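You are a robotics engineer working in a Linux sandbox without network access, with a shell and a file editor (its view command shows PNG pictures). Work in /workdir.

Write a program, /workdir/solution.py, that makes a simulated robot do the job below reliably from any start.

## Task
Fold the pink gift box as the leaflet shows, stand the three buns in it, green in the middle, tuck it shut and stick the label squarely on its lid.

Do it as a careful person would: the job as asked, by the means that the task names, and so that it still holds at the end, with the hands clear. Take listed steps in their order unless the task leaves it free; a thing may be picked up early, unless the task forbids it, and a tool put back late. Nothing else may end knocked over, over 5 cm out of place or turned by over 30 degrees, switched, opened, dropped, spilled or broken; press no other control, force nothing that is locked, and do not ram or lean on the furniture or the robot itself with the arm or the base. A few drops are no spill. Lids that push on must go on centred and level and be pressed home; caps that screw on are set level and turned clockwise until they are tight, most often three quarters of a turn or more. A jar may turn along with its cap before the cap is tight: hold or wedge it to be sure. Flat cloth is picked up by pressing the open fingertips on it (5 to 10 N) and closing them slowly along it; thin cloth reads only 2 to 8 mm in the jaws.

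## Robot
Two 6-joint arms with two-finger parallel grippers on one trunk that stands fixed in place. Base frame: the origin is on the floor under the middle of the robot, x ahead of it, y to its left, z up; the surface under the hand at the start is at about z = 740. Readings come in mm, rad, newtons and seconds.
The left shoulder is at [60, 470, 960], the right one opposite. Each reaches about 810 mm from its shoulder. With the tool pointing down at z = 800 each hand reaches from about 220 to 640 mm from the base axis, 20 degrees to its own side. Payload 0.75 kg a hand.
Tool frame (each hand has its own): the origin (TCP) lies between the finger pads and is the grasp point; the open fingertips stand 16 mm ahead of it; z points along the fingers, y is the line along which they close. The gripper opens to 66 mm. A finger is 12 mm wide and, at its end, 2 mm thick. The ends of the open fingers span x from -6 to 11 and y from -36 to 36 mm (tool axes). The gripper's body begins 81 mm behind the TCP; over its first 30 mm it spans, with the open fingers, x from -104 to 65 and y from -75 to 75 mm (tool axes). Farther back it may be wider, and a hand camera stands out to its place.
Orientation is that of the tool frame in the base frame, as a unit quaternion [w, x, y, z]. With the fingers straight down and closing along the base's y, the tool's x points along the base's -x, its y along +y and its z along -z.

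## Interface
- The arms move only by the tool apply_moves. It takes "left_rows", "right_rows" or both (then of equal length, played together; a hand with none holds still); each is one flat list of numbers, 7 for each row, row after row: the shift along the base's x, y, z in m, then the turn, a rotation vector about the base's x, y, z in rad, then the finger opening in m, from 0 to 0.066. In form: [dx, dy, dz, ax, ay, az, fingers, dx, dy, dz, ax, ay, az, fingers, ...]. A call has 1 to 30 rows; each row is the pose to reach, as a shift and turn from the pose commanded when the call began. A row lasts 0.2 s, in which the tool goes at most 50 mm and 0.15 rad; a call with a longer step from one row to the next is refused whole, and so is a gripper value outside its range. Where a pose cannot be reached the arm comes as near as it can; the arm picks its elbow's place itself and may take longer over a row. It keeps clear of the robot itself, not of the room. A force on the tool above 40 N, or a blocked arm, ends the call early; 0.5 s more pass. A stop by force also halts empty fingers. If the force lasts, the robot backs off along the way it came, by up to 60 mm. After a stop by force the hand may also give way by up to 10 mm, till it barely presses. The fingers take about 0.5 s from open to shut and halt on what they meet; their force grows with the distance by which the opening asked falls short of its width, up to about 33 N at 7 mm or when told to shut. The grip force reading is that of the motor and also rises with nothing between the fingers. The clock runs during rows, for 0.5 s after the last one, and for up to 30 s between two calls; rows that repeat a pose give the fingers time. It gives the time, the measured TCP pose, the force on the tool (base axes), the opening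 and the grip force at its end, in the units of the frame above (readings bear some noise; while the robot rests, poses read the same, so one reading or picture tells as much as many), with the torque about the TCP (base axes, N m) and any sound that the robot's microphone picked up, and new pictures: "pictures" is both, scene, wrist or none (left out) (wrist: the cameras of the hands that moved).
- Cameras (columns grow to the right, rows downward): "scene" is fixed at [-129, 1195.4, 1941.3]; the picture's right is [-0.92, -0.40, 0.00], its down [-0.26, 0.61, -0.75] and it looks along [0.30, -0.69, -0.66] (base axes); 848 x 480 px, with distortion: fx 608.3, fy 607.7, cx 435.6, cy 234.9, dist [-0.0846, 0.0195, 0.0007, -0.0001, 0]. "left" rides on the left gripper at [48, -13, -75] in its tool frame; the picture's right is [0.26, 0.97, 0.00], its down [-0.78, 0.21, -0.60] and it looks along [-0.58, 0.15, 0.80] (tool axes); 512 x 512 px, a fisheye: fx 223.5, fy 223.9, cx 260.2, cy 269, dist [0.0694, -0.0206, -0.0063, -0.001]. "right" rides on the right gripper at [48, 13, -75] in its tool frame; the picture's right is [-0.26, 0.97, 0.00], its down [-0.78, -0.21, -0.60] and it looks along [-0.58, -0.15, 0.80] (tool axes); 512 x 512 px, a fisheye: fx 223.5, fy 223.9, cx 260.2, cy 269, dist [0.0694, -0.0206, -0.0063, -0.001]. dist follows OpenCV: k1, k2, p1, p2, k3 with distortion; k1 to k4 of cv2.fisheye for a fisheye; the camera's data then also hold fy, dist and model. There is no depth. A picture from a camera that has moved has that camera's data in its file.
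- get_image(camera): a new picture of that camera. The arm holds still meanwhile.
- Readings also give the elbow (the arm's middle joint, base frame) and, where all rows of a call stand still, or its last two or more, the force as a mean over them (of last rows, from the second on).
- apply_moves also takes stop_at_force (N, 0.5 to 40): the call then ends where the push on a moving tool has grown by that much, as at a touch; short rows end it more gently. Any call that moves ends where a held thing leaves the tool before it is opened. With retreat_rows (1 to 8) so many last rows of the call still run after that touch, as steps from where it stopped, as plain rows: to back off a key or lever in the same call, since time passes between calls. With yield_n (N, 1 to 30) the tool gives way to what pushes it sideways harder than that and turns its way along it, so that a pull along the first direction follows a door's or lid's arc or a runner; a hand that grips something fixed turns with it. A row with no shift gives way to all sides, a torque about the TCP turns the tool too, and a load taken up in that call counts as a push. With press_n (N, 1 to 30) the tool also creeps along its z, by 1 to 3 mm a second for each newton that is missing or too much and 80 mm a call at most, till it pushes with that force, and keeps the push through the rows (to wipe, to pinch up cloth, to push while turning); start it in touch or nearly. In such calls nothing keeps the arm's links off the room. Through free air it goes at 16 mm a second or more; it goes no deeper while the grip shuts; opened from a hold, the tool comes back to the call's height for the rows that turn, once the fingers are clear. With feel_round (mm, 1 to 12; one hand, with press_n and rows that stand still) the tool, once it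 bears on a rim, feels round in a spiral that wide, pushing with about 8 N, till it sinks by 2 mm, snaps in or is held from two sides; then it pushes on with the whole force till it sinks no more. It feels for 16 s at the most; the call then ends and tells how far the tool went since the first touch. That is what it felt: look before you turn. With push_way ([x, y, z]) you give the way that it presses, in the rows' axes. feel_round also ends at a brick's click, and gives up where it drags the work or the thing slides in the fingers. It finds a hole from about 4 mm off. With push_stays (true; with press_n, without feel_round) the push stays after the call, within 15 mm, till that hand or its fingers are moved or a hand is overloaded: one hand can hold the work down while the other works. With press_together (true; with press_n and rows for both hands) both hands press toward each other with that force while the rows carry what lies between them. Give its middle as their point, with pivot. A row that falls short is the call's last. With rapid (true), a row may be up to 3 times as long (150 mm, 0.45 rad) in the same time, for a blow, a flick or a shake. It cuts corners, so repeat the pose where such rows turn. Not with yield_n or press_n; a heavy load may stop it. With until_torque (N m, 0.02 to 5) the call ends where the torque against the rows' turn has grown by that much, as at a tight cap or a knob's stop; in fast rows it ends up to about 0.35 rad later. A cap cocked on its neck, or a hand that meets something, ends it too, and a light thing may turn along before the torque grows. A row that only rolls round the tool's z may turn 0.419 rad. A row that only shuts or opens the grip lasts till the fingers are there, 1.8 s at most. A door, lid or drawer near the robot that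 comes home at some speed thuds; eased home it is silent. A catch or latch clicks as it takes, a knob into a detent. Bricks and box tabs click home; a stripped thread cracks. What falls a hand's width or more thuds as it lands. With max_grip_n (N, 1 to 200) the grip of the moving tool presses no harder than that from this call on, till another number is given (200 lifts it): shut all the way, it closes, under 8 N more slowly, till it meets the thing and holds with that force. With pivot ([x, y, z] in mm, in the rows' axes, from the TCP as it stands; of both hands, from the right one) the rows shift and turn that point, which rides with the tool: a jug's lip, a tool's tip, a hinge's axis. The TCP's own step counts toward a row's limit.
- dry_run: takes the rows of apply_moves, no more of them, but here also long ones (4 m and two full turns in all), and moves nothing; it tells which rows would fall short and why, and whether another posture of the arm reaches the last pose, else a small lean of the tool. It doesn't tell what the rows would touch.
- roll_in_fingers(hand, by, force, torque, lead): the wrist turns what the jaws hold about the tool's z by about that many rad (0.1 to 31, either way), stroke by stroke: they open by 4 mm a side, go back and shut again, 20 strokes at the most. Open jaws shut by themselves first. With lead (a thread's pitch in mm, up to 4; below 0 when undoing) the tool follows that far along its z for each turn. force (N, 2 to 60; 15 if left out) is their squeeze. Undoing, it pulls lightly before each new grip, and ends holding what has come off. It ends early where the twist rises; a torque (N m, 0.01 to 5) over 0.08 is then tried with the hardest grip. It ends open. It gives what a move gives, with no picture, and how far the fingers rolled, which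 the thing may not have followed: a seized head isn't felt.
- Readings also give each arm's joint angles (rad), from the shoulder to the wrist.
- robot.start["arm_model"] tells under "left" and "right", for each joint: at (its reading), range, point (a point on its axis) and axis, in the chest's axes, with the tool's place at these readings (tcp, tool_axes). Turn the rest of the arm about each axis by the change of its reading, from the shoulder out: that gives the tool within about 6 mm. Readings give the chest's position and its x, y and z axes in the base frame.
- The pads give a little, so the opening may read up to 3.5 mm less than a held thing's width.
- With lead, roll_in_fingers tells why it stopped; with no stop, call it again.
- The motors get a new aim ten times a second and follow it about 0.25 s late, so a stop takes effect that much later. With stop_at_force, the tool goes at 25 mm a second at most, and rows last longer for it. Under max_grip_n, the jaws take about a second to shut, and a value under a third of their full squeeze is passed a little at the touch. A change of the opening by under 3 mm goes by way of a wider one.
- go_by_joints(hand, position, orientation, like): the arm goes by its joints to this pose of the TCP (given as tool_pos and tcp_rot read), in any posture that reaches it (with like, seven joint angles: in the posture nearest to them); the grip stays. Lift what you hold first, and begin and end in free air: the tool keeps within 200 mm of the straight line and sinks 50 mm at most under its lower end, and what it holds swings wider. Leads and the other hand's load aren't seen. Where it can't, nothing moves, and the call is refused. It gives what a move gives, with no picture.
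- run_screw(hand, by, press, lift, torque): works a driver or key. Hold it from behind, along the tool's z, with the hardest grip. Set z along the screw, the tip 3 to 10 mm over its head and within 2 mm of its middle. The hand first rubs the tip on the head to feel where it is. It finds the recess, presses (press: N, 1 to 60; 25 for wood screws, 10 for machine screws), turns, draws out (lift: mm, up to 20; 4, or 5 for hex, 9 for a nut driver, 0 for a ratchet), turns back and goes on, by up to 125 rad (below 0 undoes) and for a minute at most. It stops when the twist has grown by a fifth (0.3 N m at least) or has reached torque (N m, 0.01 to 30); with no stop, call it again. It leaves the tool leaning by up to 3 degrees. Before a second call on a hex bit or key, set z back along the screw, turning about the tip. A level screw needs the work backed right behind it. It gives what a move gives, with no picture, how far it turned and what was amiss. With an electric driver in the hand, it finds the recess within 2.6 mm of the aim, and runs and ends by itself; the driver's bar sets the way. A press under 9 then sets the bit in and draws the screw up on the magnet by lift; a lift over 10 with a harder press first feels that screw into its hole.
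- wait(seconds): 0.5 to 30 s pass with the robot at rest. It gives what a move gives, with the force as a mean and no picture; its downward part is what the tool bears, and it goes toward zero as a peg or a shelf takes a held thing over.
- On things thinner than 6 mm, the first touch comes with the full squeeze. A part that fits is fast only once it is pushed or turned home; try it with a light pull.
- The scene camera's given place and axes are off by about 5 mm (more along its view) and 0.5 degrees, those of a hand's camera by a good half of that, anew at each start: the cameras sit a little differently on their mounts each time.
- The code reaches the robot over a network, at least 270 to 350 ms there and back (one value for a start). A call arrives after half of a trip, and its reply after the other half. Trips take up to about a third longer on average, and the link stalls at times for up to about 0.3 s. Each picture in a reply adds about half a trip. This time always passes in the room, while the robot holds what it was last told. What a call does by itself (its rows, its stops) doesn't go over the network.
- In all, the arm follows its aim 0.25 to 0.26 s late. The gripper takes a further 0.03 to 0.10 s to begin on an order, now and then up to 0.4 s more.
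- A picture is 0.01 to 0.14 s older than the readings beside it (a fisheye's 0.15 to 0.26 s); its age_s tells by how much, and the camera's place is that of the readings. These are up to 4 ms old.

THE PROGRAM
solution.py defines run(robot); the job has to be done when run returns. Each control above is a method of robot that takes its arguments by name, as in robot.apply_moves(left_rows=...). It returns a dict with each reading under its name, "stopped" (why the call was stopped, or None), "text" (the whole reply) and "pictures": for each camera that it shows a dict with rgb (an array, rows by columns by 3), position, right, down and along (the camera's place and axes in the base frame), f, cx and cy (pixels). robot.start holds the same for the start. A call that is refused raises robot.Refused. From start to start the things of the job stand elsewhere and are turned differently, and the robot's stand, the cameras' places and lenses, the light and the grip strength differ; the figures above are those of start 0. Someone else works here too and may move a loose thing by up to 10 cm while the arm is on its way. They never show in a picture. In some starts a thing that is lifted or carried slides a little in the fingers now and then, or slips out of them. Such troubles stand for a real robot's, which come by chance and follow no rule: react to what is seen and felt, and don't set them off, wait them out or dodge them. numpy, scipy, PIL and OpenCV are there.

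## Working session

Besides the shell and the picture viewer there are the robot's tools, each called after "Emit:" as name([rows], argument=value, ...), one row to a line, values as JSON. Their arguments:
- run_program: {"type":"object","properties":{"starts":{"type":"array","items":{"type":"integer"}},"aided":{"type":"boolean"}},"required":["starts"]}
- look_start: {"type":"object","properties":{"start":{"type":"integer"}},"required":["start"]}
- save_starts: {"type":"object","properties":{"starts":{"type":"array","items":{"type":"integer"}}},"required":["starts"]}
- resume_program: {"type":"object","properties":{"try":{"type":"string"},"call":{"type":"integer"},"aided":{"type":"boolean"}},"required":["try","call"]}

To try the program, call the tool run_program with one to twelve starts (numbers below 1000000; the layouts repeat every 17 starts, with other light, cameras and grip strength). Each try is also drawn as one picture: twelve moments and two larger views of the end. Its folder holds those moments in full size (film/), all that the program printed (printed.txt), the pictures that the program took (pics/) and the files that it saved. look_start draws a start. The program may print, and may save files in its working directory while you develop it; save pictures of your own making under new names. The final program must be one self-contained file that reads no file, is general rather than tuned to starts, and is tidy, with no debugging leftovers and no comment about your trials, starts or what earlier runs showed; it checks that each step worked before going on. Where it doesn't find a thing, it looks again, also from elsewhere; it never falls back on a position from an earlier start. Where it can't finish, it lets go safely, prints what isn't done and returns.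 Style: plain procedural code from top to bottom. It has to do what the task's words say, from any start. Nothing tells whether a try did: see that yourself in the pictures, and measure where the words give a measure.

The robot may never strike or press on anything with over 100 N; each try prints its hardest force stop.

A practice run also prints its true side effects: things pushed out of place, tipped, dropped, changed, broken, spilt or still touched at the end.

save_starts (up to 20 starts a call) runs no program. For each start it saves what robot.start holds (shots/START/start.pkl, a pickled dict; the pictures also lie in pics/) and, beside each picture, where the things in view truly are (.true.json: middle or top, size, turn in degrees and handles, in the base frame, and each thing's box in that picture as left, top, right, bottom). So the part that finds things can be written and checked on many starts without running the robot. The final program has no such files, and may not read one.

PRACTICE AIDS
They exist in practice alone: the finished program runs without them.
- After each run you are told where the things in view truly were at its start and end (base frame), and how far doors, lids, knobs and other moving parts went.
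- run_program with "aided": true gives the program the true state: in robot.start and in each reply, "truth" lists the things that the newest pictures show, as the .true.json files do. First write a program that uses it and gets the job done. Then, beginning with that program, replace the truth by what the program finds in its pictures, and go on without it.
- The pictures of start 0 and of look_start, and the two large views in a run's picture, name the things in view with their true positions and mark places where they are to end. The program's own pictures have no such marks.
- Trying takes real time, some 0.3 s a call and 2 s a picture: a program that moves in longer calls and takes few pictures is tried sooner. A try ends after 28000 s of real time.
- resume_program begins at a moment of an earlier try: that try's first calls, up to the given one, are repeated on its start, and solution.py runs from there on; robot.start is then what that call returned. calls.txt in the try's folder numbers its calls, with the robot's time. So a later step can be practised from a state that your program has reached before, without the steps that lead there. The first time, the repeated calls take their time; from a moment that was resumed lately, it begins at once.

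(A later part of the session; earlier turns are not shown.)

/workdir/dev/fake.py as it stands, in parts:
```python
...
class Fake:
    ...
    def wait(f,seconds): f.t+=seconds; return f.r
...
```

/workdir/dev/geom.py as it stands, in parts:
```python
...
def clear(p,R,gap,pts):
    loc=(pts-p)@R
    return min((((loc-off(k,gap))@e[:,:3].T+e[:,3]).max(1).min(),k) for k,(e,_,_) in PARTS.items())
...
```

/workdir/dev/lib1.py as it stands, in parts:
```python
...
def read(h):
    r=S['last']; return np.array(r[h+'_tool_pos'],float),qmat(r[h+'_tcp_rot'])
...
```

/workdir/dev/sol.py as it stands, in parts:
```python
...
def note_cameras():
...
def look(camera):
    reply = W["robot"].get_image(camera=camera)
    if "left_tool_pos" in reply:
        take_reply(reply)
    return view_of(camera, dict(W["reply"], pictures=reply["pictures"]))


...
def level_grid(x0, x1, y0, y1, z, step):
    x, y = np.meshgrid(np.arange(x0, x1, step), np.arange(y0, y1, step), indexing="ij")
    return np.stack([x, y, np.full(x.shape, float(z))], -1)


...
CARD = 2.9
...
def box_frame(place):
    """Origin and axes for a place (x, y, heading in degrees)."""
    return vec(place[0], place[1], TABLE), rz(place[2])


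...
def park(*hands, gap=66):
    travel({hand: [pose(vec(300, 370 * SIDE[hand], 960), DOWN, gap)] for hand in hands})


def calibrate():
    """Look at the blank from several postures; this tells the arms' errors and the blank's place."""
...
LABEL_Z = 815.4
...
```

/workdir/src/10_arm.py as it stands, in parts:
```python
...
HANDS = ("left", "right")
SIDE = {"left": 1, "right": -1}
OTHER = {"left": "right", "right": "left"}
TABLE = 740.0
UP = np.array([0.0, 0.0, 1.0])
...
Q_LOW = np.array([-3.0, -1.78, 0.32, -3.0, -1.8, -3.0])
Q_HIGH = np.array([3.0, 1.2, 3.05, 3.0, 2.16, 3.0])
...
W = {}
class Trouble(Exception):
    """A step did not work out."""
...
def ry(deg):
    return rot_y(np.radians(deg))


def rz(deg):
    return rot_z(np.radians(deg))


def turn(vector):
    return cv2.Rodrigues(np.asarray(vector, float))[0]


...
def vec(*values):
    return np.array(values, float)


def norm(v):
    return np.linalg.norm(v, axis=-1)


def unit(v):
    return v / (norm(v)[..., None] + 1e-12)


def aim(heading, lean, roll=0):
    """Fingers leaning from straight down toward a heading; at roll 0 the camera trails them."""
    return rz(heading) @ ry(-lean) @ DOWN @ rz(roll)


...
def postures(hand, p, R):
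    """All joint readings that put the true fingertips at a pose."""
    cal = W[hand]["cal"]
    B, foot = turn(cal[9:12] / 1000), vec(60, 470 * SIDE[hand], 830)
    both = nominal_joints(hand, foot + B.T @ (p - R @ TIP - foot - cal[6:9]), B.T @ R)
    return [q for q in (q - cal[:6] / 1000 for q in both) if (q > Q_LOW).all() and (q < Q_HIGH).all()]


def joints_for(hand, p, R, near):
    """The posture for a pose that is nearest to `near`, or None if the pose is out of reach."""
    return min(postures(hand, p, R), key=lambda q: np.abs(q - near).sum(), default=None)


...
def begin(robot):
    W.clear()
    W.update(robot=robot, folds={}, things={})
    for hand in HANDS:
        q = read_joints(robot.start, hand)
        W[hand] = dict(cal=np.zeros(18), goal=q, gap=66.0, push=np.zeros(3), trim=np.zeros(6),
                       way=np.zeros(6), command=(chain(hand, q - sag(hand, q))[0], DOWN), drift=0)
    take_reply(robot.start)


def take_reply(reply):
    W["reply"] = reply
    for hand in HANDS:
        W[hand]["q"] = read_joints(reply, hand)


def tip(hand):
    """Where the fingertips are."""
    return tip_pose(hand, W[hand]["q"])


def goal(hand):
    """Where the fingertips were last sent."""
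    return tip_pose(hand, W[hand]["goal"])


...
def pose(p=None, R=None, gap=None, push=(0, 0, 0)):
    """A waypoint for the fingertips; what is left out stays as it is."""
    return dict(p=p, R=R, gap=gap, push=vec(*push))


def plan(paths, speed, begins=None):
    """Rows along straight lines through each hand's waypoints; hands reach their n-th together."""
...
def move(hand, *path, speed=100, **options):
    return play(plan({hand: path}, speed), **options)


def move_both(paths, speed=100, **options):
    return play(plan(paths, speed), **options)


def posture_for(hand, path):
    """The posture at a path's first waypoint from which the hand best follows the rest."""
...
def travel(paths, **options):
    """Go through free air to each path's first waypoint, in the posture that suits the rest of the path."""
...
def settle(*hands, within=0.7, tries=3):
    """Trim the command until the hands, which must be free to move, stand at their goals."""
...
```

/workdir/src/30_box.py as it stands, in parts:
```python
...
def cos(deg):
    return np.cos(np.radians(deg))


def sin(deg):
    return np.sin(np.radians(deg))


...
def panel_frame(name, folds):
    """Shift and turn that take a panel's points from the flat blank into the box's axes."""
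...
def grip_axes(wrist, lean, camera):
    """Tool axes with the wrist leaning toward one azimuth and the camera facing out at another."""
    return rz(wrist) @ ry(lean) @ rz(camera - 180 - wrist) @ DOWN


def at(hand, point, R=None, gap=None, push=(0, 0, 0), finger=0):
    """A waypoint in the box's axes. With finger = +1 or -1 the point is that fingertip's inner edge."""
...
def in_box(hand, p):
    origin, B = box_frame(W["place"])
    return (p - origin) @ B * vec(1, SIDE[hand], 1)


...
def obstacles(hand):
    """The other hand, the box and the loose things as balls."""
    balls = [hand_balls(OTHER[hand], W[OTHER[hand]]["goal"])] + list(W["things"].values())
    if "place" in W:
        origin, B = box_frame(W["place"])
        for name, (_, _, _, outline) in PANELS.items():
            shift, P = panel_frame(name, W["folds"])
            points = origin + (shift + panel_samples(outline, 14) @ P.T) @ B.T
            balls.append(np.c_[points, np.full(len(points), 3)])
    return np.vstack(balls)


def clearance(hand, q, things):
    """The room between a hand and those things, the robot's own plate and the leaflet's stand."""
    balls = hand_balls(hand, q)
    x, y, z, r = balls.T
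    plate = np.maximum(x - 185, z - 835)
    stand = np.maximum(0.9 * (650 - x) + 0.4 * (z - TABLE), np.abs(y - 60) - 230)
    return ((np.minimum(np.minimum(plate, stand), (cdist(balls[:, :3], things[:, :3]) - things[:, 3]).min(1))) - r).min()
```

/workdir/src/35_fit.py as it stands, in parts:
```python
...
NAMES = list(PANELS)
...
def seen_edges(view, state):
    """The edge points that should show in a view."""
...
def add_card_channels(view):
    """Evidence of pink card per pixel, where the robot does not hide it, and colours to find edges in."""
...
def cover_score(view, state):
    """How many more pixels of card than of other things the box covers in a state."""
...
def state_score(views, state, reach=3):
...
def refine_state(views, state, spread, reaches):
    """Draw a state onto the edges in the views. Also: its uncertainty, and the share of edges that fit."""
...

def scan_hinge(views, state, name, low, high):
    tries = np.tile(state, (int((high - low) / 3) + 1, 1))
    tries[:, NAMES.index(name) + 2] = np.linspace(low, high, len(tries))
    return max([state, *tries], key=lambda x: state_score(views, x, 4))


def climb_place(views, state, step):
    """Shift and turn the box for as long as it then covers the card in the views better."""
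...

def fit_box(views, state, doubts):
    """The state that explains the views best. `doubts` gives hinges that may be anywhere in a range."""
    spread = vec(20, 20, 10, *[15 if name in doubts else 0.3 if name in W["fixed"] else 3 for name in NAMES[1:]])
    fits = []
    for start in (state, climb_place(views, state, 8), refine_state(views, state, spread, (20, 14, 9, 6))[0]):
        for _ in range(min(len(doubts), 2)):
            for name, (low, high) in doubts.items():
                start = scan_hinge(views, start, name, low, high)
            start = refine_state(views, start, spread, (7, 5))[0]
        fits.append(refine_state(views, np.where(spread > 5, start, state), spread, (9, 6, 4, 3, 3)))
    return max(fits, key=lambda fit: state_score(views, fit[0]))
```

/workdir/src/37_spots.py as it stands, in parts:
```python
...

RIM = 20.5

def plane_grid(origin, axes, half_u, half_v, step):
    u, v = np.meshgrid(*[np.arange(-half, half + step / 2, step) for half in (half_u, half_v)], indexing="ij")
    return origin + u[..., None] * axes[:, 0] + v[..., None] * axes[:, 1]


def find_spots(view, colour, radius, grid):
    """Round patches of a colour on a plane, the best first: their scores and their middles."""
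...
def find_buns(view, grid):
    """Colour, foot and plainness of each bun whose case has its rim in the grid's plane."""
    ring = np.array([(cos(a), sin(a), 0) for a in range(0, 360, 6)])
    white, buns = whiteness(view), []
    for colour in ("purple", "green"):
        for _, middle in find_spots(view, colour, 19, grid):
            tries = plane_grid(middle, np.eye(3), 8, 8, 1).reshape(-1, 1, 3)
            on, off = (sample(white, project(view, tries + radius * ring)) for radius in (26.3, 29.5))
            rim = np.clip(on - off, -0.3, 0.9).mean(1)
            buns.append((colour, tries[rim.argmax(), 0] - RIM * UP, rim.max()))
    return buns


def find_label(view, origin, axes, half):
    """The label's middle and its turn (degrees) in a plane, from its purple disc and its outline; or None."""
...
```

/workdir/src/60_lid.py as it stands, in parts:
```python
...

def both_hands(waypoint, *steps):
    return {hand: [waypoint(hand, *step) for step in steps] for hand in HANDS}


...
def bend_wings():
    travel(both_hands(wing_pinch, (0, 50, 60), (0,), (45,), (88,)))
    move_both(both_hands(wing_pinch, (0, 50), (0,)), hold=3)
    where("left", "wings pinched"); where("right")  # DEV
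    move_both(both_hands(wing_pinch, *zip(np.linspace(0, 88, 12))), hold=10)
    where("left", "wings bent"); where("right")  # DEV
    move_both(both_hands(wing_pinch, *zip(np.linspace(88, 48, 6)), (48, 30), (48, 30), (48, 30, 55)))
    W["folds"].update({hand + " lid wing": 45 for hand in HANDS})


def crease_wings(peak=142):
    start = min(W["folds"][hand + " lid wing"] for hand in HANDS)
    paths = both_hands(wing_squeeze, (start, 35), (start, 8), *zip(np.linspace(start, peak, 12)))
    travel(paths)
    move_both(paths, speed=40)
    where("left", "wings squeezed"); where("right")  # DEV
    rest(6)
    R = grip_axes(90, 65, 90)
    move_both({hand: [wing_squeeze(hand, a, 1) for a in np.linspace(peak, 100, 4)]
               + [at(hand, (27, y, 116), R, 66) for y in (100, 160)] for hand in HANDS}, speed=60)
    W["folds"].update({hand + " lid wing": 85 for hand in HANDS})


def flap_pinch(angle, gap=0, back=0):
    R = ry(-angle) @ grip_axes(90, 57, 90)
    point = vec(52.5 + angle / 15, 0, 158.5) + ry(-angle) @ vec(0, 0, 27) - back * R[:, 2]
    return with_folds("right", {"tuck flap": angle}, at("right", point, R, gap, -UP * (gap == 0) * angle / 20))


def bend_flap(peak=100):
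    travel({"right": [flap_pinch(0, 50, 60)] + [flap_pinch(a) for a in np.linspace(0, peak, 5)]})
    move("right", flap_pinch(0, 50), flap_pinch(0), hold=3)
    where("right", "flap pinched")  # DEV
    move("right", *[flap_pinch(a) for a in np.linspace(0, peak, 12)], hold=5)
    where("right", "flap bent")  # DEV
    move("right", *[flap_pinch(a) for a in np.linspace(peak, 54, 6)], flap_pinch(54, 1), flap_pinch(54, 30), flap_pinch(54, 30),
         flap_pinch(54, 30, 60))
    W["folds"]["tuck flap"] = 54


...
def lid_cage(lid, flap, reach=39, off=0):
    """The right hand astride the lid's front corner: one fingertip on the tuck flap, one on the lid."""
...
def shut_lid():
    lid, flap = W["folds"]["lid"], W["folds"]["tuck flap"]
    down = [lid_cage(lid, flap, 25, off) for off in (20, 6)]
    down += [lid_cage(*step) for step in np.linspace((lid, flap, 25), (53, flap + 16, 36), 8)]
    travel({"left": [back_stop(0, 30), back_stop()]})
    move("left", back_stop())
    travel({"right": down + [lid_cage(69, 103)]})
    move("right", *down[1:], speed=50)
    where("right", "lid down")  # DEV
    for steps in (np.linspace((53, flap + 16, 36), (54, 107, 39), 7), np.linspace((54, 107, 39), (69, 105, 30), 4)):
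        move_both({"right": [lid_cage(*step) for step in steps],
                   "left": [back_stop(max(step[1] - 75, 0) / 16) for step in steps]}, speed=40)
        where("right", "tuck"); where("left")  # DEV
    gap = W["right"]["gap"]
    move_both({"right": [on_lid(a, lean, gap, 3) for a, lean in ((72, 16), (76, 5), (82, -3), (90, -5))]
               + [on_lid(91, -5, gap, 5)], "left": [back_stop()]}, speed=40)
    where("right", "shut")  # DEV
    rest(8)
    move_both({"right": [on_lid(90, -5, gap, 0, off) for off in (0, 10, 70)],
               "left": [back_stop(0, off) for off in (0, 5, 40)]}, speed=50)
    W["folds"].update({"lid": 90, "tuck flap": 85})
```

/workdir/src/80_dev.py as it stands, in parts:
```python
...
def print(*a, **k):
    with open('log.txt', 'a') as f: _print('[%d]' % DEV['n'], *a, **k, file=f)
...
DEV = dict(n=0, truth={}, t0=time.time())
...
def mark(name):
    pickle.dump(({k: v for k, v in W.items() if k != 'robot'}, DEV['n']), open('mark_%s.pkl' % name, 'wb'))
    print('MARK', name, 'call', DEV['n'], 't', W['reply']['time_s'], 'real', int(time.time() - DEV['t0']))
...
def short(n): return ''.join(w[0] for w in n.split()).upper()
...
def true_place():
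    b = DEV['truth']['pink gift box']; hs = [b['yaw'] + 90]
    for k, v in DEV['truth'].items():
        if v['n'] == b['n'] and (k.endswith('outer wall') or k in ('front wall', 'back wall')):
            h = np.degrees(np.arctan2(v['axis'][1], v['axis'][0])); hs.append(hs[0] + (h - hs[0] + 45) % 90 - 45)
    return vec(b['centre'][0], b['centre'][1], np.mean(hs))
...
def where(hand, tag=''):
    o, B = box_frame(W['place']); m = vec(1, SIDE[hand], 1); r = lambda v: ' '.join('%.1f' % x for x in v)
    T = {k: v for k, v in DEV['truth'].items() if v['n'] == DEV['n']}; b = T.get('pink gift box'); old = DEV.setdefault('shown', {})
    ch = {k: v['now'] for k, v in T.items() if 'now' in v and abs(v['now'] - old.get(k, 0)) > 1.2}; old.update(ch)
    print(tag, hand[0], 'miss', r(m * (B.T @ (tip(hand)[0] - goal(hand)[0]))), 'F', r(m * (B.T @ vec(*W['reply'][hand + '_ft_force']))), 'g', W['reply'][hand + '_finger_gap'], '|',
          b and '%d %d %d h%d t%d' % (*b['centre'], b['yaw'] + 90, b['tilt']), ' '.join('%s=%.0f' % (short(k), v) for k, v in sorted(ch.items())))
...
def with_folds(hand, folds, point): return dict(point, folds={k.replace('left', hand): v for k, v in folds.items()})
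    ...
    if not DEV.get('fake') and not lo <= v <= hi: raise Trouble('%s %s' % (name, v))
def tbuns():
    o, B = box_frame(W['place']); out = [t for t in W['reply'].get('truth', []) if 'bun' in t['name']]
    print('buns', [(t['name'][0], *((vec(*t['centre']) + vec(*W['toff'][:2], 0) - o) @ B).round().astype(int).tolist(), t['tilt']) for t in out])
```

View /workdir/pics/a.png

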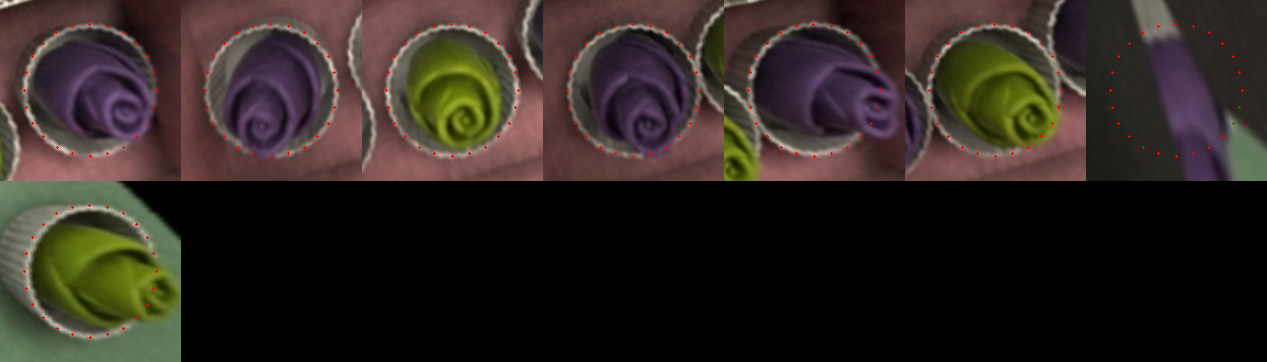

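```bash
cd /workdir && cp -r src src_old && python3 - <<'E'
import re
def sub(p,a,b,n=1):
    s=open(p).read(); assert a in s,(p,a); open(p,'w').write(s.replace(a,b) if n==0 else s.replace(a,b,n))
sub('src/37_spots.py','RIM = 20.5','RIM = 16.5\nLABEL_Z = 815.4')
sub('src/37_spots.py','(26.3, 29.5)','(27, 30)')
sub('src/37_spots.py','find_spots(view, colour, 19, grid):\n            tries = plane_grid(middle,','find_spots(view, colour, 19, grid + 4 * UP):\n            tries = plane_grid(middle - 4 * UP,')
sub('src/10_arm.py','W.update(robot=robot, folds={}, things={})','W.update(robot=robot, folds=dict.fromkeys(NAMES[1:], 0.0), doubts=set(), fixed=set(), things={}, buns=[], clicks=0)')
sub('src/10_arm.py','''        take_reply(reply)
        why''','''        take_reply(reply)
        W["clicks"] += "click" in str(reply.get("heard"))
        why''')
sub('src/30_box.py','''list(W["things"].values())
''','''list(W["things"].values())
    balls += [[np.r_[p + 14 * UP, 28]] for _, p in W["buns"]]
''')
sub('src/35_fit.py','''def scan_hinge(views, state, name, low, high):
    tries = np.tile(state, (int((high - low) / 3) + 1, 1))
    tries[:, NAMES.index(name) + 2] = np.linspace(low, high, len(tries))
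''','''def scan_hinge(views, state, name):
    angles = np.arange(0, 93 if name.endswith(("lid", "outer wall")) else 113, 4)
    tries = np.tile(state, (len(angles), 1))
    tries[:, NAMES.index(name) + 2] = angles
''')
s=open('src/35_fit.py').read(); s=s[:s.index('def fit_box')]+'''def search_place(views, state):
    """The place, up to 140 mm and 45 degrees from a state's, at which the box best covers the card in view."""
    shifts = range(-140, 141, 35)
    tries = [state + np.r_[x, y, heading, 0 * state[3:]] for x in shifts for y in shifts for heading in (-45, -22, 0, 22, 45)]
    tries.sort(key=lambda x: -sum(cover_score(view, x) for view in views))
    return [climb_place(views, x, 16) for x in tries[:4]]


def fit_box(views, state, starts):
    """The state that explains the views best. Hinges in doubt may stand anywhere."""
    spread = vec(25, 25, 12, *[15 if name in W["doubts"] else 0.3 if name in W["fixed"] else 1 + min(abs(angle) / 10, 2)
                               for name, angle in zip(NAMES[1:], state[3:])])
    fits = []
    for start in starts:
        fits.append(refine_state(views, np.where(spread > 5, start, state), spread, (9, 6, 4, 3, 3)))
    for _ in range(min(len(W["doubts"]), 2)):
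        for start in (starts[0], max(fits, key=lambda fit: state_score(views, fit[0]))[0]):
            for name in sorted(W["doubts"], key=NAMES.index):
                start = scan_hinge(views, start, name)
            fits.append(refine_state(views, np.where(spread > 5, start, state), spread, (7, 5, 4, 3, 3)))
    return max(fits, key=lambda fit: state_score(views, fit[0]))


def box_state():
    return np.r_[W["place"], [W["folds"][name] for name in NAMES[1:]]]


def is_free(hand, point, room=12):
    things = obstacles(hand)
    return any(clearance(hand, q, things) > room for q in postures(hand, point["p"], point["R"]))


def lookouts(hand):
    """Poses from which a hand's camera overlooks the box."""
    spots = [at(hand, *spot, 66) for spot in (((-45, 135, 125), ry(-14) @ grip_axes(90, 12, 170)),
                                              ((-5, 215, 115), grip_axes(90, 28, 90)),
                                              ((-45, 25, 135), ry(-20) @ grip_axes(90, 4, 180)))]
    spots.append(pose(vec(290, 250 * SIDE[hand], 960), aim(-80 * SIDE[hand], 25), 66))
    return [spot for spot in spots if is_free(hand, spot)][:3]


def locate(hand, moves=0):
    """Find the box's place and folds with a hand's camera; from more sides, if the result is vague or surprising."""
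    state, views = box_state(), []
    doubted = np.r_[[False] * 3, [name in W["doubts"] for name in NAMES[1:]]]
    for spot in [None] * (moves == 0) + lookouts(hand):
        if spot:
            travel({hand: [spot]})
        views.append(add_card_channels(look(hand)))
        drawn = refine_state(views, state, np.r_[25, 25, 12, 1 + 8 * doubted[3:]], (20, 14, 9, 6))[0]
        fit, sigma, share = fit_box(views, state, [state, climb_place(views, state, 8), drawn])
        if share < 0.6 and spot:
            views = views[-1:]
            fit, sigma, share = fit_box(views, state, search_place(views, state) + [state])
        vague = (sigma[:3] > (1.8, 1.8, 0.8)).any() or (sigma[doubted] > 5).any()
        surprising = (np.abs(fit - state)[doubted] > 8).any() or norm((fit - state)[:3]) > 25
        tfit(hand, fit, sigma, share, len(views))  # DEV
        if share > 0.6 and not vague and len(views) >= max(moves, 2 * surprising):
            break
    if share < 0.55 or (sigma[:3] > 4).any():
        raise Trouble("the box cannot be made out")
    W.update(place=fit[:3], folds=dict(zip(NAMES[1:], fit[3:])), doubts=set())


def arrive(paths):
    """Travel to where the work begins, and make sure that the box has stayed where it was."""
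    travel(paths)
    state, views = box_state(), [add_card_channels(look(next(iter(paths))))]
    fit, sigma, share = refine_state(views, state, np.r_[25, 25, 12, np.full(len(NAMES) - 1, 2)], (12, 8, 5, 3, 3))
    in_view = seen_edges(views[0], state)["length"].sum() > 250
    tfit("arrive", fit, sigma, share, in_view)  # DEV
    if in_view and (share < 0.4 or (np.abs(fit - state) > 4 + 2 * sigma)[:3].any()):
        raise Trouble("the box has moved")


def is_off(place, far, turned):
    return norm((W["place"] - place)[:2]) > far or abs(W["place"][2] - place[2]) > turned


def demand(name, low, high=200):
    if not low <= W["folds"][name] <= high:
        raise Trouble("the %s stands at %d degrees" % (name, W["folds"][name]))
'''
open('src/35_fit.py','w').write(s)
E
cat > src/40_fold.py <<'E'


# ---------------------------------------------------------------- holding, prying, sliding

def rest(seconds):
    take_reply(W["robot"].wait(seconds=seconds))


def on_card(hand, x, y, R, gap, above=0, force=0):
    """A waypoint at which the lowest corner of the fingertips stands on the flat card, or above it."""
    corner = 5 * abs(R[2, 0]) + (gap / 2 + 2) * abs(R[2, 1])
    return at(hand, (x, y, 2.4 + corner + above), R, gap, (0, 0, -force))


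def hold_down(hand, x, y, R, force=17, gap=66, above=80):
    """Press the card onto the table with the fingertips."""
    path = [on_card(hand, x, y, R, gap, *step) for step in ((above, 0), (8, 0), (0.5, 0), (0, force))]
    arrive({hand: path})
    move(hand, *path[1:])


def let_go(hand, rise=70):
    p = goal(hand)[0]
    move(hand, pose(p), pose(p + 4 * UP), pose(p + rise * UP))


def pry(hand, name, hinge, out, length, camera, angle):
    """Lever a flat panel up: one fingertip stands on its crease, the other grips its edge."""
    way, hinge = vec(cos(out), sin(out), 0), vec(*hinge, 0)
    outer = 1 if grip_axes(0, 0, camera)[:, 1] @ way > 0 else -1

    def at_edge(lean, off, z, down=0, inward=0):
        return at(hand, hinge + way * (length + off) + UP * z, grip_axes(out, lean, camera), length,
                  -UP * down - way * inward, outer)

    def on_crease(lean, inward=0):
        return dict(at(hand, hinge + UP * 2.4, grip_axes(out, lean, camera), length,
                       -UP * 12 - way * inward, -outer), gap=length - 20)

    for _ in range(3):
        if W["folds"][name] > 9:
            return
        arrive({hand: [at_edge(5, 6, 40), on_crease(0), on_crease(-angle)]})
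        W["doubts"].add(name)
        move(hand, at_edge(5, 6, 8))
        move(hand, at_edge(5, 6, 3), at_edge(5, 5, 0), at_edge(5, 0, 0, 1, 3.5), at_edge(5, 0, 0, 3, 3.5),
             at_edge(2.2, 0, 0, 12, 3.5), speed=40)
        W[hand]["gap"] = length - 20
        move(hand, *[on_crease(lean, 3.5) for lean in (2.2, 2.2, 2.2, 1.2, 0.2)],
             *[on_crease(-lean) for lean in np.linspace(3, angle, int(angle / 5))], max_grip_n=9)
        where(hand, "pried")  # DEV
        W[hand]["gap"] = length + 4
        wide = min(length + 12, 66)
        move(hand, at(hand, hinge + UP * 4, grip_axes(out, -angle, camera), wide, finger=-outer),
             at(hand, hinge + UP * 45, grip_axes(out, 5 - angle, camera), wide, finger=-outer), max_grip_n=200)
        W["folds"][name] = 0.43 * angle
        locate(hand)
    demand(name, 9)


def on_panel(hand, name, folds, point, R=None, gap=None, push=(0, 0, 0), finger=0):
    """A waypoint that rides on a panel of the left half, mirrored for the right hand."""
    shift, P = panel_frame(name, folds)
    return with_folds(hand, folds, at(hand, shift + P @ vec(*point), None if R is None else P @ R, gap, P @ vec(*push), finger))


def slide(place):
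    """Drag the blank toward a place with both hands on its flat side panels."""
    def both(*steps):
        return {hand: [at(hand, (20, 125, z), grip_axes(0, 0, 150), 66, -force * UP) for z, force in steps]
                for hand in HANDS}

    arrive(both((60, 0)))
    move_both(both((10, 0), (3, 0), (2.5, 6)))
    paths = both((2.5, 6))
    for W["place"] in np.linspace(W["place"], place, 5)[1:]:
        for hand, (point,) in both((2.5, 6)).items():
            paths[hand].append(dict(point, push=point["push"] + 2.4 * unit(point["p"] - paths[hand][-1]["p"])))
    for path in paths.values():
        path += [dict(path[-1], push=path[-1]["push"] * part) for part in (1, 1, 0.8, 0.6, 0.4, 0.2, 0, 0)]
    move_both(paths, speed=50)
    move_both(both((5, 0), (70, 0)))


def place_blank(place, far, turned):
    for _ in range(5):
        if not is_off(place, far, turned):
            return
        slide(place + 0.15 * (place - W["place"]))
        locate("left")
    if is_off(place, 2 * far, 2 * turned):
        raise Trouble("the blank does not slide into place")


# ---------------------------------------------------------------- the front and back walls
# A crease springs back by about 40 %, so each is bent far beyond square and held there for a while.

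def on_wall(wall, angle, point, R, gap, most):
    """A pinch on a long wall. Beyond the angle `most` the hand turns no further, to stay off the table."""
    shift, P = panel_frame(wall, {wall: angle})
    axes = panel_frame(wall, {wall: min(angle, most)})[1] @ R
    return with_folds("left", {wall: angle}, at("left", shift + P @ point, axes, gap, -UP * np.interp(angle, (110, 140), (0, 3.5))))


def front_pinch(angle, gap=0, back=0):
    R = rz(-24) @ grip_axes(180, 90, 90)
    return on_wall("front wall", angle, vec(-91, 42, CARD / 2) - back * R[:, 2], R, gap, 134)


def back_pinch(angle, gap=0, back=0):
    R = rz(-37) @ grip_axes(90, 90, 180)
    return on_wall("back wall", angle, vec(100 + 0.7 * back, 91 + 0.75 * back, CARD / 2), R, gap, 126)


def ear_pinch(wall, ear, gap=0, back=0, finger=0):
    point = vec(74, 124, CARD / 2 - 2 * finger) + back * vec(0.9, 0.6, 0)
    return on_panel("left", "left back ear", {"back wall": wall, "left back ear": ear}, point,
                    rz(-38) @ grip_axes(90, 90, 180), gap, finger=finger)


def demand_card(hand, name):
    if not 1.0 < W["reply"][hand + "_finger_gap"] < 5.5:
        raise Trouble("the %s is not between the fingers" % name)


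def swing(pinch, start, end):
    move("left", *[pinch(a) for a in np.linspace(start, end, int(abs(end - start) / 4) + 2)[1:]])


def crease_wall(pinch, wall, start, peak):
    demand_card("left", wall)
    swing(pinch, start, peak)
    where("left", "over")  # DEV
    rest(8)
    swing(pinch, peak, 92)
    W["folds"][wall] = 82


def scoop_front_wall():
    """Raise the pried front wall with a finger behind it, and pinch it."""
    angle = W["folds"]["front wall"]
    R = ry(-5) @ grip_axes(90, 24, 90)
    overlap = min(58.5 * sin(angle) - 4, 18) / -R[2, 2]

    def behind(angle, up=0, out=0, force=0, gap=62):
        shift, P = panel_frame("front wall", {"front wall": angle})
        point = shift + P @ vec(-110, 50, 0) + overlap * R[:, 2] + vec(-out, 0, up)
        return with_folds("left", {"front wall": angle}, at("left", point, R, gap, (force, 0, 0), finger=-1))

    travel({"left": [behind(angle, 45, 7), front_pinch(90, 20)]})
    W["doubts"].add("front wall")
    move("left", behind(angle, 0, 7), behind(angle), behind(angle, force=1.2), behind(angle, force=2.4),
         *[behind(a, (a - angle) / 35, 0, 2.4, min(overlap * cos(a) / sin(a) + 20, 62))
           for a in np.linspace(angle, 88, 12)], speed=60)
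    where("left", "raised")  # DEV
    move("left", behind(88, 2, force=2.4, gap=0), speed=15, hold=2)
    move("left", *[front_pinch(93, gap, 21 - overlap) for gap in (0, 12, 12)],
         front_pinch(93, 12), front_pinch(93, 12), front_pinch(90), hold=2)
    where("left", "pinched")  # DEV
    W["folds"]["front wall"] = 88


def fold_front_wall():
    if W["folds"]["front wall"] > 77:
        return
    place_blank(vec(374, 35, 0), 9, 3.5)
    travel({"left": [at("left", (-60, 150, 90), grip_axes(90, 0, 120), 66)]})
    hold_down("right", 17, 56, grip_axes(100, 33, 270), gap=46)
    pry("left", "front wall", (-51, 80), 180, 59, 90, 42)
    scoop_front_wall()
    let_go("right", 15)
    move("right", at("right", (30, 150, 90)))
    W["place"] = vec(360, 40, 3)
    move("left", front_pinch(88), speed=50)
    crease_wall(front_pinch, "front wall", 88, 141)
    move("left", front_pinch(92, 24), front_pinch(92, 24, 50))
    locate("left", 1)
    demand("front wall", 77)


def raise_back_wall():
    """The back wall has no free edge, so it is drawn up by its ear."""
    pry("left", "left back ear", (70, 99), 90, 48.7, 180, 33)
    under = [at("left", point, grip_axes(60, 33, 170), 30, finger=1) for point in
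             ((78, 158, 40), (78, 155, 10), (78, 153, 4.5), (78, 142, 4.5), (78, 139, 13), (77, 132, 22))]
    up = [ear_pinch(a, np.interp(a, (0, 45, 90), (62, 38, -4))) for a in np.linspace(0, 98, 14)]
    travel({"left": under[:1] + up})
    W["doubts"] |= {"back wall", "left back ear"}
    move("left", *under[1:], ear_pinch(0, 62, 30, finger=1), speed=45)
    move("left", ear_pinch(0, 62, 6, finger=1), ear_pinch(0, 62), hold=2)
    demand_card("left", "left back ear")
    move("left", *up)
    where("left", "up")  # DEV
    move("left", ear_pinch(80, -4), ear_pinch(62, 0), ear_pinch(62, 0, 50), ear_pinch(54, 0, 50, 20), back_pinch(52, 50, 88))
    W["folds"].update({"back wall": 42, "left back ear": 8})
    locate("left")
    demand("back wall", 28)


def grip_back_wall(angle):
    arrive({"left": [back_pinch(angle, 50, 88)] + [back_pinch(a) for a in np.linspace(angle, 135, 8)]})
    W["doubts"].add("back wall")
    move("left", back_pinch(angle, 50), back_pinch(angle), hold=3)
    where("left", "deep")  # DEV
    demand_card("left", "back wall")


def leave_back_wall():
    move("left", back_pinch(88), back_pinch(88, 40), back_pinch(88, 40, 88))


def fold_back_wall():
    if W["folds"]["back wall"] > 73:
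        return
    if W["folds"]["back wall"] < 28:
        place_blank(vec(362, 42, 3), 14, 5)
    hold_down("right", 0, 156, grip_axes(90, 28, 90))
    if W["folds"]["back wall"] < 28:
        raise_back_wall()
    angle = max(W["folds"]["back wall"], 52)
    grip_back_wall(angle)
    let_go("right")
    park("right")
    crease_wall(back_pinch, "back wall", angle, 133)
    W["place"] = side_place("right")
    move("left", back_pinch(90), speed=50)
    leave_back_wall()
    locate("left", 1)
    demand("back wall", 73)


# ---------------------------------------------------------------- the side walls

def side_place(hand):
    """Where the box lies while a side is folded: within both hands' reach, and clear of the feeder."""
    return vec(368, W["side y"] if hand == "right" else -45, 0)


def fold_ear(hand, wall, peak=142):
    way, name = (1 if wall == "back" else -1), "left %s ear" % wall
    leans = ((58, 80, 104), (50, 54, 62), (90, 100, 115)) if way > 0 else ((109, 98, 88), (46, 50, 54), (90, 95, 113))
    ear, stands = "%s %s ear" % (hand, wall), min(W["folds"][wall + " wall"], 88)

    def behind(angle, off=0, up=0, out=0):
        shift, P = panel_frame(name, {wall + " wall": np.interp(angle, (40, 100), (stands, stands + 3)), name: angle})
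        R = grip_axes(*[np.interp(angle, (0, 80, 145), lean) for lean in leans])
        point = shift + P @ vec(way * np.interp(angle, (55, 100), (62, 80)), 139, -4 - off) + vec(0, out, up)
        return with_folds(hand, {name: angle}, at(hand, point, R, 0, P[:, 2] * (off == 0) * max(angle, 0) / 108))

    start = W["folds"][ear]
    path = [behind(start, 10, 50, 40), behind(start, 10)] + [behind(a) for a in np.linspace(start, peak, 12)]
    travel({hand: path})
    W["doubts"] |= {ear, wall + " wall"} - W["fixed"]
    move(hand, *path[1:], speed=70)
    where(hand, "ear")  # DEV
    rest(6)
    move(hand, *[behind(a, 1) for a in np.linspace(peak, 70, 6)], dict(behind(70, 3, 70, 30), gap=10), pose(gap=66))
    W["folds"][ear] = 82


def side_pose(hand, outer, inner, lean, gap, finger, off=0, up=0):
    """A fingertip on the inner wall's outside. A gap below zero sets the other fingertip's y instead."""
    top = inner * np.interp(inner, (22, 100), (0.1, 0.5))
    folds = {"left outer wall": outer, "left wall top": top, "left inner wall": inner - top}
    shift, P = panel_frame("left inner wall", folds)
    point = shift + P @ vec(-9, 204, -off) + UP * up
    R = ry(np.interp(lean, (18, 38), (-26, 0))) @ grip_axes(90, lean, 180)
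    if gap < 0:
        gap = min((-gap - point[1]) / cos(lean), 66)
    return with_folds(hand, folds, at(hand, point, R, gap, finger=finger))


def scoop_path(hand):
    under = [at(hand, (-9, y, z), grip_axes(90, 38, 180), 44, finger=1)
             for y, z in ((240, 50), (238, 10), (234, 4.5), (210, 4.5))]
    return under + [side_pose(hand, *step, 1) for step in (
        (10, 22, 42, 44), (25, 28, 46, 44), (45, 36, 40, 44), (62, 45, 30, 44), (76, 56, 20, 40), (84, 70, 12, 34),
        (85, 90, 10, 30))]


def lift_side(hand):
    """Scoop the side up with a finger under the pried inner wall."""
    path = scoop_path(hand)
    travel({hand: path})
    W["doubts"] |= {hand + " outer wall", hand + " inner wall"}
    move(hand, *path[1:], speed=60, hold=10)
    where(hand, "lifted")  # DEV
    move(hand, *[side_pose(hand, *step, 44, 1) for step in ((78, 70, 14), (62, 52, 22), (42, 36, 32))],
         side_pose(hand, 42, 36, 32, 44, 1, 8, 45), speed=80)
    W["folds"].update({hand + " outer wall": 50, hand + " wall top": 17, hand + " inner wall": 23})


def on_side(hand, z, gap=0, force=0, y=100.3):
    return at(hand, (-3, y, z), ry(-24) @ grip_axes(90, 0, 180), gap, -force * UP)


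def roll_side(hand):
    """Push the outer wall up, roll the inner wall over the ears and squeeze the two together."""
    outer = W["folds"][hand + " outer wall"]
    bent = W["folds"][hand + " wall top"] + W["folds"][hand + " inner wall"]

    def push(outer, inner, lean, y, off=1, up=0, force=0):
        return dict(side_pose(hand, outer, max(inner, bent), lean, -y, -1, off, up), push=-force * UP)

    def squeeze(gap, force):
        return at(hand, (-3, 107.5 - gap / 2, 17), ry(-24) @ grip_axes(90, -4, 180), gap, -force * UP)

    path = [push(outer, bent, 34, 300, 12, 40), push(outer, bent, 34, 300, 10), push(outer, bent, 34, 300, 2),
            push((outer + 80) / 2, (bent + 66) / 2, 30, 300, 2), push(80, 66, 24, 135), push(86, 80, 20, 120),
            push(86, 95, 15, 112), push(87, 110, 10, 108, force=1), push(87, 125, 4, 107.5, force=2),
            push(87, 140, 0, 107.5, 0.5, force=2.5), squeeze(28, 4), squeeze(26, 4)]
    travel({hand: path})
    W["doubts"] |= {hand + " outer wall", hand + " inner wall"}
    move(hand, *path[1:], speed=50)
    where(hand, "deep")  # DEV
    move(hand, squeeze(24, 0), squeeze(22, -2), squeeze(14, -2), squeeze(12, 0), on_side(hand, 17, 3), speed=12, hold=2)
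    where(hand, "pinched")  # DEV
    squeezed = W["reply"][hand + "_finger_gap"] < 12.5
    if squeezed:
        # As the jaws ease off they slip down the walls and draw the tab into its slot.
        move(hand, on_side(hand, 17, 3, 14), on_side(hand, 17, 10, 14), on_side(hand, 17, 10), speed=3)
        where(hand, "slipped")  # DEV
    move(hand, on_side(hand, 17, 28), on_side(hand, 90, 28))
    W["folds"].update(zip([hand + " outer wall", hand + " wall top", hand + " inner wall"],
                          (90, 76, 103) if squeezed else (52, 45, 45)))


def press_tab(hand):
    path = [on_side(hand, z, 0, force, 98) for z, force in ((90, 0), (68, 0), (64, 0), (62, 9))]
    travel({hand: path})
    move(hand, *path[1:], hold=4, speed=40)
    where(hand, "tab")  # DEV
    move(hand, on_side(hand, 64, y=98), on_side(hand, 90, 30))


def carry_box(hand, place):
    """Drag the box to a place by a finished side wall."""
    arrive({hand: [on_side(hand, 90, 36), on_side(hand, 32)]})
    move(hand, on_side(hand, 32, 36), on_side(hand, 32), hold=2)
    path = [on_side(hand, 33) for W["place"] in np.linspace(W["place"], place, 5)]
    move(hand, *path, speed=70, hold=1)
    move(hand, on_side(hand, 33, 30), on_side(hand, 90, 40))


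def place_tray(hand, place, far=12, turned=4):
    for _ in range(3):
        if not is_off(place, far, turned):
            return
        carry_box(hand, place)
        locate(hand)
    raise Trouble("the box does not follow the hand")


def fold_side(hand):
    holder, outer = OTHER[hand], hand + " outer wall"
    if outer in W["fixed"]:
        return
    if hand == "left":
        place_tray("right", side_place(hand))
        hold_down(holder, 14, 50, grip_axes(160, 27, 268), 14, 0, 100)
    else:
        hold_down(holder, 0, 50, ry(-12) @ grip_axes(90, 22, 0), 14, 0, 100)
    locate(hand, 1)
    if W["folds"][outer] < 20:
        pry(hand, hand + " inner wall", (-14, 167), 90, 57, 0, 42)
    for wall in ("back", "front"):
        if W["folds"]["%s %s ear" % (hand, wall)] < 66:
            fold_ear(hand, wall)
            locate(hand)
            demand("%s %s ear" % (hand, wall), 66)
    mark(hand + "_ears")  # DEV
    if W["folds"][outer] < 30:
        lift_side(hand)
        locate(hand)
        demand(outer, 30)
    if hand == "right":
        square_walls()
    mark(hand + "_lifted")  # DEV
    lock_side(hand)
    if hand == "right":
        leave_back_wall()
    else:
        let_go(holder, 110)
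    park(holder)


def square_walls():
    """The first side only locks if both long walls stand square: nudge the front one, hold the back one."""
    if W["folds"]["front wall"] < 83:
        path = [at("right", (x, 70, z), ry(-6) @ grip_axes(90, 15, 90), 0, (force, 0, 0)) for x, z, force in
                ((-80, 130, 0), (-80, 48, 0), (-60, 48, 0), (-58, 48, 1), (-80, 48, 0), (-80, 130, 0))]
        travel({"right": path})
        move("right", *path[1:], speed=60)
        where("right", "nudged")  # DEV
        W["folds"]["front wall"] = 84
    let_go("left", 110)
    grip_back_wall(W["folds"]["back wall"])
    move("left", back_pinch(84), back_pinch(91), dict(back_pinch(91), push=-6 * UP))
    W["folds"]["back wall"] = 90
    locate("right", 1)


def lock_side(hand):
    for _ in range(3):
        clicks = W["clicks"]
        if W["folds"][hand + " outer wall"] < 80:
            roll_side(hand)
            locate(hand)
        if W["folds"][hand + " outer wall"] >= 80:
            press_tab(hand)
            if W["clicks"] > clicks:
                break
            W["doubts"] |= {hand + " outer wall", hand + " inner wall"}
            locate(hand)
    else:
        raise Trouble("the %s tab has not clicked home" % hand)
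    locked = [hand + " " + part for part in ("front ear", "back ear", "outer wall", "wall top", "inner wall")]
    W["folds"].update(dict.fromkeys(locked, 89.7))
    W["fixed"] |= set(locked)
E
cat > src/50_buns.py <<'E'


# ---------------------------------------------------------------- buns

def over_table(hand, x, y):
    """A pose from which a hand's camera looks straight down on a place."""
    return pose(vec(x, y - 40 * SIDE[hand], 925), aim(-90 * SIDE[hand], 0), 66)


def survey_buns(count):
    """Find so many buns on the table, outside the box."""
    found = []
    for x, y in ((430, 310), (330, 390), (520, 370), (480, 190), (320, 200), (420, 500)):
        travel({"left": [over_table("left", x, y)]})
        for colour, p, plain in find_buns(look("left"), level_grid(190, 730, 40, 600, TABLE + RIM, 2)):
            boxed = (np.abs(in_box("left", p)[:2]) < (60, 110)).all()
            if plain > 0.25 and not boxed and all(norm(p - other) > 35 for _, other in found):
                found.append((colour, p))
        print("buns", found)  # DEV
        if len(found) >= count:
            W["buns"] = found
            return
    raise Trouble("only %d of %d buns are seen standing on the table" % (len(found), count))


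def at_bun(p, heading, up=0, gap=66, force=0):
    """A waypoint with the pads on the rim of the case of a bun that stands at p."""
    return pose(p + vec(4 * cos(heading), 4 * sin(heading), 12.5 + up), aim(heading, 27), gap, -force * UP)


def bun_heading(p):
    """The heading from which the hand best reaches a bun's place on the table."""
    things, best = obstacles("left"), (-np.inf, None)
    for heading in range(-150, 121, 10):
        points = [at_bun(p, heading, up) for up in (0, 50, 100)]
        for q in postures("left", points[0]["p"], points[0]["R"]):
            rows = [joints_for("left", point["p"], point["R"], q) for point in points]
            if all(row is not None and row[4] * q[4] > 0 for row in rows):
                room = min(min((row - Q_LOW).min(), (Q_HIGH - row).min(), abs(row[4])) for row in rows)
                best = max(best, (min(clearance("left", q, things), 15) + 50 * min(room, 0.3) - abs(heading) / 60, heading))
    if best[1] is None:
        raise Trouble("a bun's place is out of reach")
    return best[1]


def holds_bun():
    return W["left"]["gap"] == 30 and W["reply"]["left_finger_gap"] > 34


def pick_bun(k, up):
    """Grip the k-th bun on the table by its case and lift it."""
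    colour, p = W["buns"].pop(k)
    heading = bun_heading(p)
    travel({"left": [at_bun(p, heading, z) for z in (70, 35, 0)]})
    for _ in range(4):
        move("left", at_bun(p, heading, 35))
        settle("left", within=1.2)
        near = [q for seen, q, plain in find_buns(look("left"), plane_grid(p + RIM * UP, np.eye(3), 70, 70, 1.5))
                if seen == colour and plain > 0.2 and norm(q - p) < 32]
        print("bun at", p, [q - p for q in near])  # DEV
        if not near:
            raise Trouble("a bun is no longer where it was")
        off, p = norm(near[0] - p), near[0]
        if off < 8:
            break
    move("left", at_bun(p, heading, 28), at_bun(p, heading), speed=60)
    move("left", at_bun(p, heading, 0, 30), hold=4, max_grip_n=7)
    where("left", "gripped")  # DEV
    move("left", at_bun(p, heading, up, 30))
    if not holds_bun():
        raise Trouble("a bun is not between the fingers")


def stand_bun(p, heading, up):
    path = [at_bun(p, heading, z, 30) for z in (up, min(up, 45), 4, -1)]
    travel({"left": path})
    if not holds_bun():
        raise Trouble("a bun has slipped from the fingers")
    move("left", path[1])
    settle("left", within=1.0)
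    reply = move("left", *path[2:], speed=40)
    where("left", "down")  # DEV
    gap = reply["left_finger_gap"] + 2.5
    move("left", at_bun(p, heading, -1, gap), hold=2, max_grip_n=200)
    move("left", at_bun(p, heading, 9, gap), at_bun(p, heading, 25, gap + 4), at_bun(p, heading, max(up, 60), gap + 4), speed=50)


def in_the_way(p):
    return p[1] < W["side y"] + (325 if 380 < p[0] < 600 else 262)


def clear_buns():
    """Stand the buns that would be in the way of the folding farther out on the table."""
    for _ in range(4):
        survey_buns(3)
        near = [k for k, (_, p) in enumerate(W["buns"]) if in_the_way(p)]
        if not near:
            return
        k = max(near, key=lambda k: W["buns"][k][1][1])
        p, others = W["buns"][k][1], [q for j, (_, q) in enumerate(W["buns"]) if j != k]
        spots = [vec(x, y, TABLE) for x in range(270, 581, 10) for y in range(320, 461, 10)]
        spot = min((q for q in spots if not any(in_the_way(q + (x, -14, 0)) for x in (-14, 14))
                    and all(norm(q - other) > 90 for other in others)), key=lambda q: norm(q - p))
        pick_bun(k, 50)
        stand_bun(spot, bun_heading(spot), 50)
    raise Trouble("the buns are still in the way")


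def boxed_buns():
    """Look into the box: the buns in it from right to left, each as y and colour."""
    travel({"left": [at_bun(at("left", (-8, 0, CARD))["p"], W["place"][2], 105)]})
    locate("left")
    travel({"left": [at_bun(at("left", (-8, 0, CARD))["p"], W["place"][2], 105)]})
    origin, B = box_frame(W["place"])
    buns = find_buns(look("left"), plane_grid(origin + (CARD + RIM) * UP, B, 60, 110, 1.5))
    print("boxed", [(c, in_box("left", p), round(s, 2)) for c, p, s in buns]); tbuns()  # DEV
    return sorted((in_box("left", p)[1], colour) for colour, p, plain in buns if plain > 0.2)


def spread_buns(y):
    """Part the two outer buns with the backs of the fingers."""
    p, heading = at("left", (1, y, CARD))["p"], W["place"][2]
    move("left", at_bun(p, heading, 60, 0), at_bun(p, heading, 0, 0))
    settle("left")
    p = at("left", (1, 0, CARD))["p"]
    move("left", at_bun(p, heading, 0, 53), speed=20, hold=1)
    move("left", at_bun(p, heading, 0, 40), at_bun(p, heading, 95, 40))


def close_up_bun(y):
    """Nudge an outer bun toward the middle, out of the way of the lid's wing."""
    s = np.sign(y)
    R = ry(-27) @ grip_axes(90, -12 * s, 180)
    move("left", *[at("left", (4, s * y, z), R, 0) for y, z in ((abs(y) + 10, 95), (abs(y) + 23, 31))])
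    settle("left")
    move("left", *[at("left", (4, s * y, z), R, 0) for y, z in ((77, 31), (80, 34), (68, 95))], speed=30)


TRAY_PLACE = vec(326, 0, 15)


def box_buns():
    park("right")
    for _ in range(10):
        place_tray("left", TRAY_PLACE, 20, 7)
        buns = boxed_buns()
        ys, colours = [y for y, _ in buns], [colour for _, colour in buns]
        if colours == ["purple", "green", "purple"]:
            if max(-ys[0], ys[2]) < 60:
                return
            close_up_bun(max(ys, key=abs))
        elif "green" in colours:
            raise Trouble("the green bun is not in the middle")
        elif len(ys) == 2 and (ys[1] - ys[0] < 108 or abs(sum(ys)) > 14):
            spread_buns(np.mean(ys))
        else:
            colour, y = ("green", np.mean(ys)) if len(ys) == 2 else ("purple", 43 if ys and ys[0] < 0 else -43)
            if len(W["buns"]) != 3 - len(ys):
                survey_buns(3 - len(ys))
            pick_bun([seen for seen, _ in W["buns"]].index(colour), 70)
            stand_bun(at("left", (1, y, CARD))["p"], W["place"][2], 85)
    raise Trouble("the buns do not stand in a row")
E
python3 - <<'E'
def sub(p,a,b):
    s=open(p).read(); assert a in s,(p,a); open(p,'w').write(s.replace(a,b,1))
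p='/workdir/src/60_lid.py'
sub(p,'''    travel(both_hands(wing_pinch, (0, 50, 60), (0,), (45,), (88,)))
    move_both(both_hands(wing_pinch, (0, 50), (0,)), hold=3)''','''    arrive(both_hands(wing_pinch, (0, 50, 60), (0,), (45,), (88,)))
    W["doubts"] |= set(WINGS)
    move_both(both_hands(wing_pinch, (0, 50), (0,)), hold=3)''')
sub(p,'W["folds"].update({hand + " lid wing": 45 for hand in HANDS})','W["folds"].update(dict.fromkeys(WINGS, 47))')
sub(p,'W["folds"].update({hand + " lid wing": 85 for hand in HANDS})','W["folds"].update(dict.fromkeys(WINGS, 87))')
sub(p,'start = min(W["folds"][hand + " lid wing"] for hand in HANDS)','start = min(W["folds"][wing] for wing in WINGS)')
sub(p,'''    travel(paths)
    move_both(paths, speed=40)''','''    arrive(paths)
    W["doubts"] |= set(WINGS)
    move_both(paths, speed=40)''')
sub(p,'def both_hands(','WINGS = ("left lid wing", "right lid wing")\n\n\ndef both_hands(')
sub(p,'''    travel({"right": [flap_pinch(0, 50, 60)] + [flap_pinch(a) for a in np.linspace(0, peak, 5)]})
''','''    arrive({"right": [flap_pinch(0, 50, 60)] + [flap_pinch(a) for a in np.linspace(0, peak, 5)]})
    W["doubts"].add("tuck flap")
''')
sub(p,'W["folds"]["tuck flap"] = 54','W["folds"]["tuck flap"] = 50')
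sub(p,'''    travel({"right": down + [lid_cage(69, 103)]})
''','''    arrive({"right": down + [lid_cage(69, 103)]})
    W["doubts"] |= {"lid", "tuck flap"}
''')
sub(p,'''    W["folds"].update({"lid": 90, "tuck flap": 85})
''','''    W["folds"].update({"lid": 91, "tuck flap": 88})


def fold_lid():
    """Bend the tuck flap and both wings of the upright lid."""
    if max(W["folds"][wing] for wing in WINGS) < 20:
        place_tray("left", TRAY_PLACE, 28, 8)
    if W["folds"]["tuck flap"] < 35:
        park("left")
        bend_flap()
        locate("right")
        demand("tuck flap", 35)
    if min(W["folds"][wing] for wing in WINGS) < 30:
        bend_wings()
        locate_wings()
        for wing in WINGS:
            demand(wing, 30)
    if min(W["folds"][wing] for wing in WINGS) < 78:
        crease_wings()
        locate_wings()
        for wing in WINGS:
            demand(wing, 78)


def locate_wings():
    for hand in HANDS:
        W["doubts"] = {hand + " lid wing"}
        locate(hand, 1)


def tuck_lid():
    if W["folds"]["lid"] < 30:
        shut_lid()
        W["doubts"] = {"lid"}
        park("left")
        locate("right", 2)
    demand("lid", 86)
''')
E
cat > src/70_label.py <<'E'


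# ---------------------------------------------------------------- the label
# A label's place is its middle and its heading: the way from its free end to its purple disc.

def survey_label():
    """Find the label on its feeder, and keep the feeder as an obstacle."""
    for x, y in ((420, -350), (330, -380), (510, -350), (420, -460), (420, -240)):
        travel({"right": [over_table("right", x, y)]})
        found = find_label(look("right"), vec(x, y, LABEL_Z), np.eye(3), 220)
        print("label", found)  # DEV
        if found:
            middle, heading = found
            W["things"]["feeder"] = np.array([np.r_[middle + rz(heading) @ vec(47.5 + u, v, z), 12] for z in (-11, -33, -55)
                                              for u in range(-50, 51, 20) for v in range(-50, 51, 20)])
            return np.r_[middle, heading]
    raise Trouble("the label is not seen on its feeder")


def at_label(label, u, z, lean, gap):
    """The right hand's lower fingertip at u along the label from its middle, z above it."""
    R = aim(label[3], lean, -90)
    return pose(label[:3] + rz(label[3]) @ vec(u, 0, z) + R[:, 1] * np.sign(R[2, 1]) * gap / 2, R, gap)


def best_lean(leans, path_for):
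    """The first lean at which the right hand follows a path, clear of the robot's plate."""
    for lean in leans:
        path = path_for(lean)
        try:
            rows = plan({"right": path}, 100, {"right": posture_for("right", path)})["right"]
        except Trouble:
            continue
        if all(abs(q[4]) > 0.15 and clearance("right", q, np.zeros((1, 4))) > 8 for q, _, _ in rows):
            return lean
    raise Trouble("the label is out of reach")


def peel_path(label, lean):
    """A finger goes under the label's free end and bends it up to the jaws' slant; then they shut."""
    rise = 13 * cos(lean)
    return [at_label(label, u, z, lean, gap) for u, z, gap in (
        (-46, 40, 28), (-44, 8, 28), (-40, -7, 28), (-31, -7, 28), (-27, rise - 6, 14), (-25, rise, 0), (-25, rise, 0),
        (-25, rise + 1, 0), (-16, 30, 0), (5, 80, 0))]


def pick_label():
    label = survey_label()
    lean = best_lean((52, 46, 40, 34, 28, 22, 58), lambda lean: peel_path(label, lean))
    travel({"right": peel_path(label, lean)})
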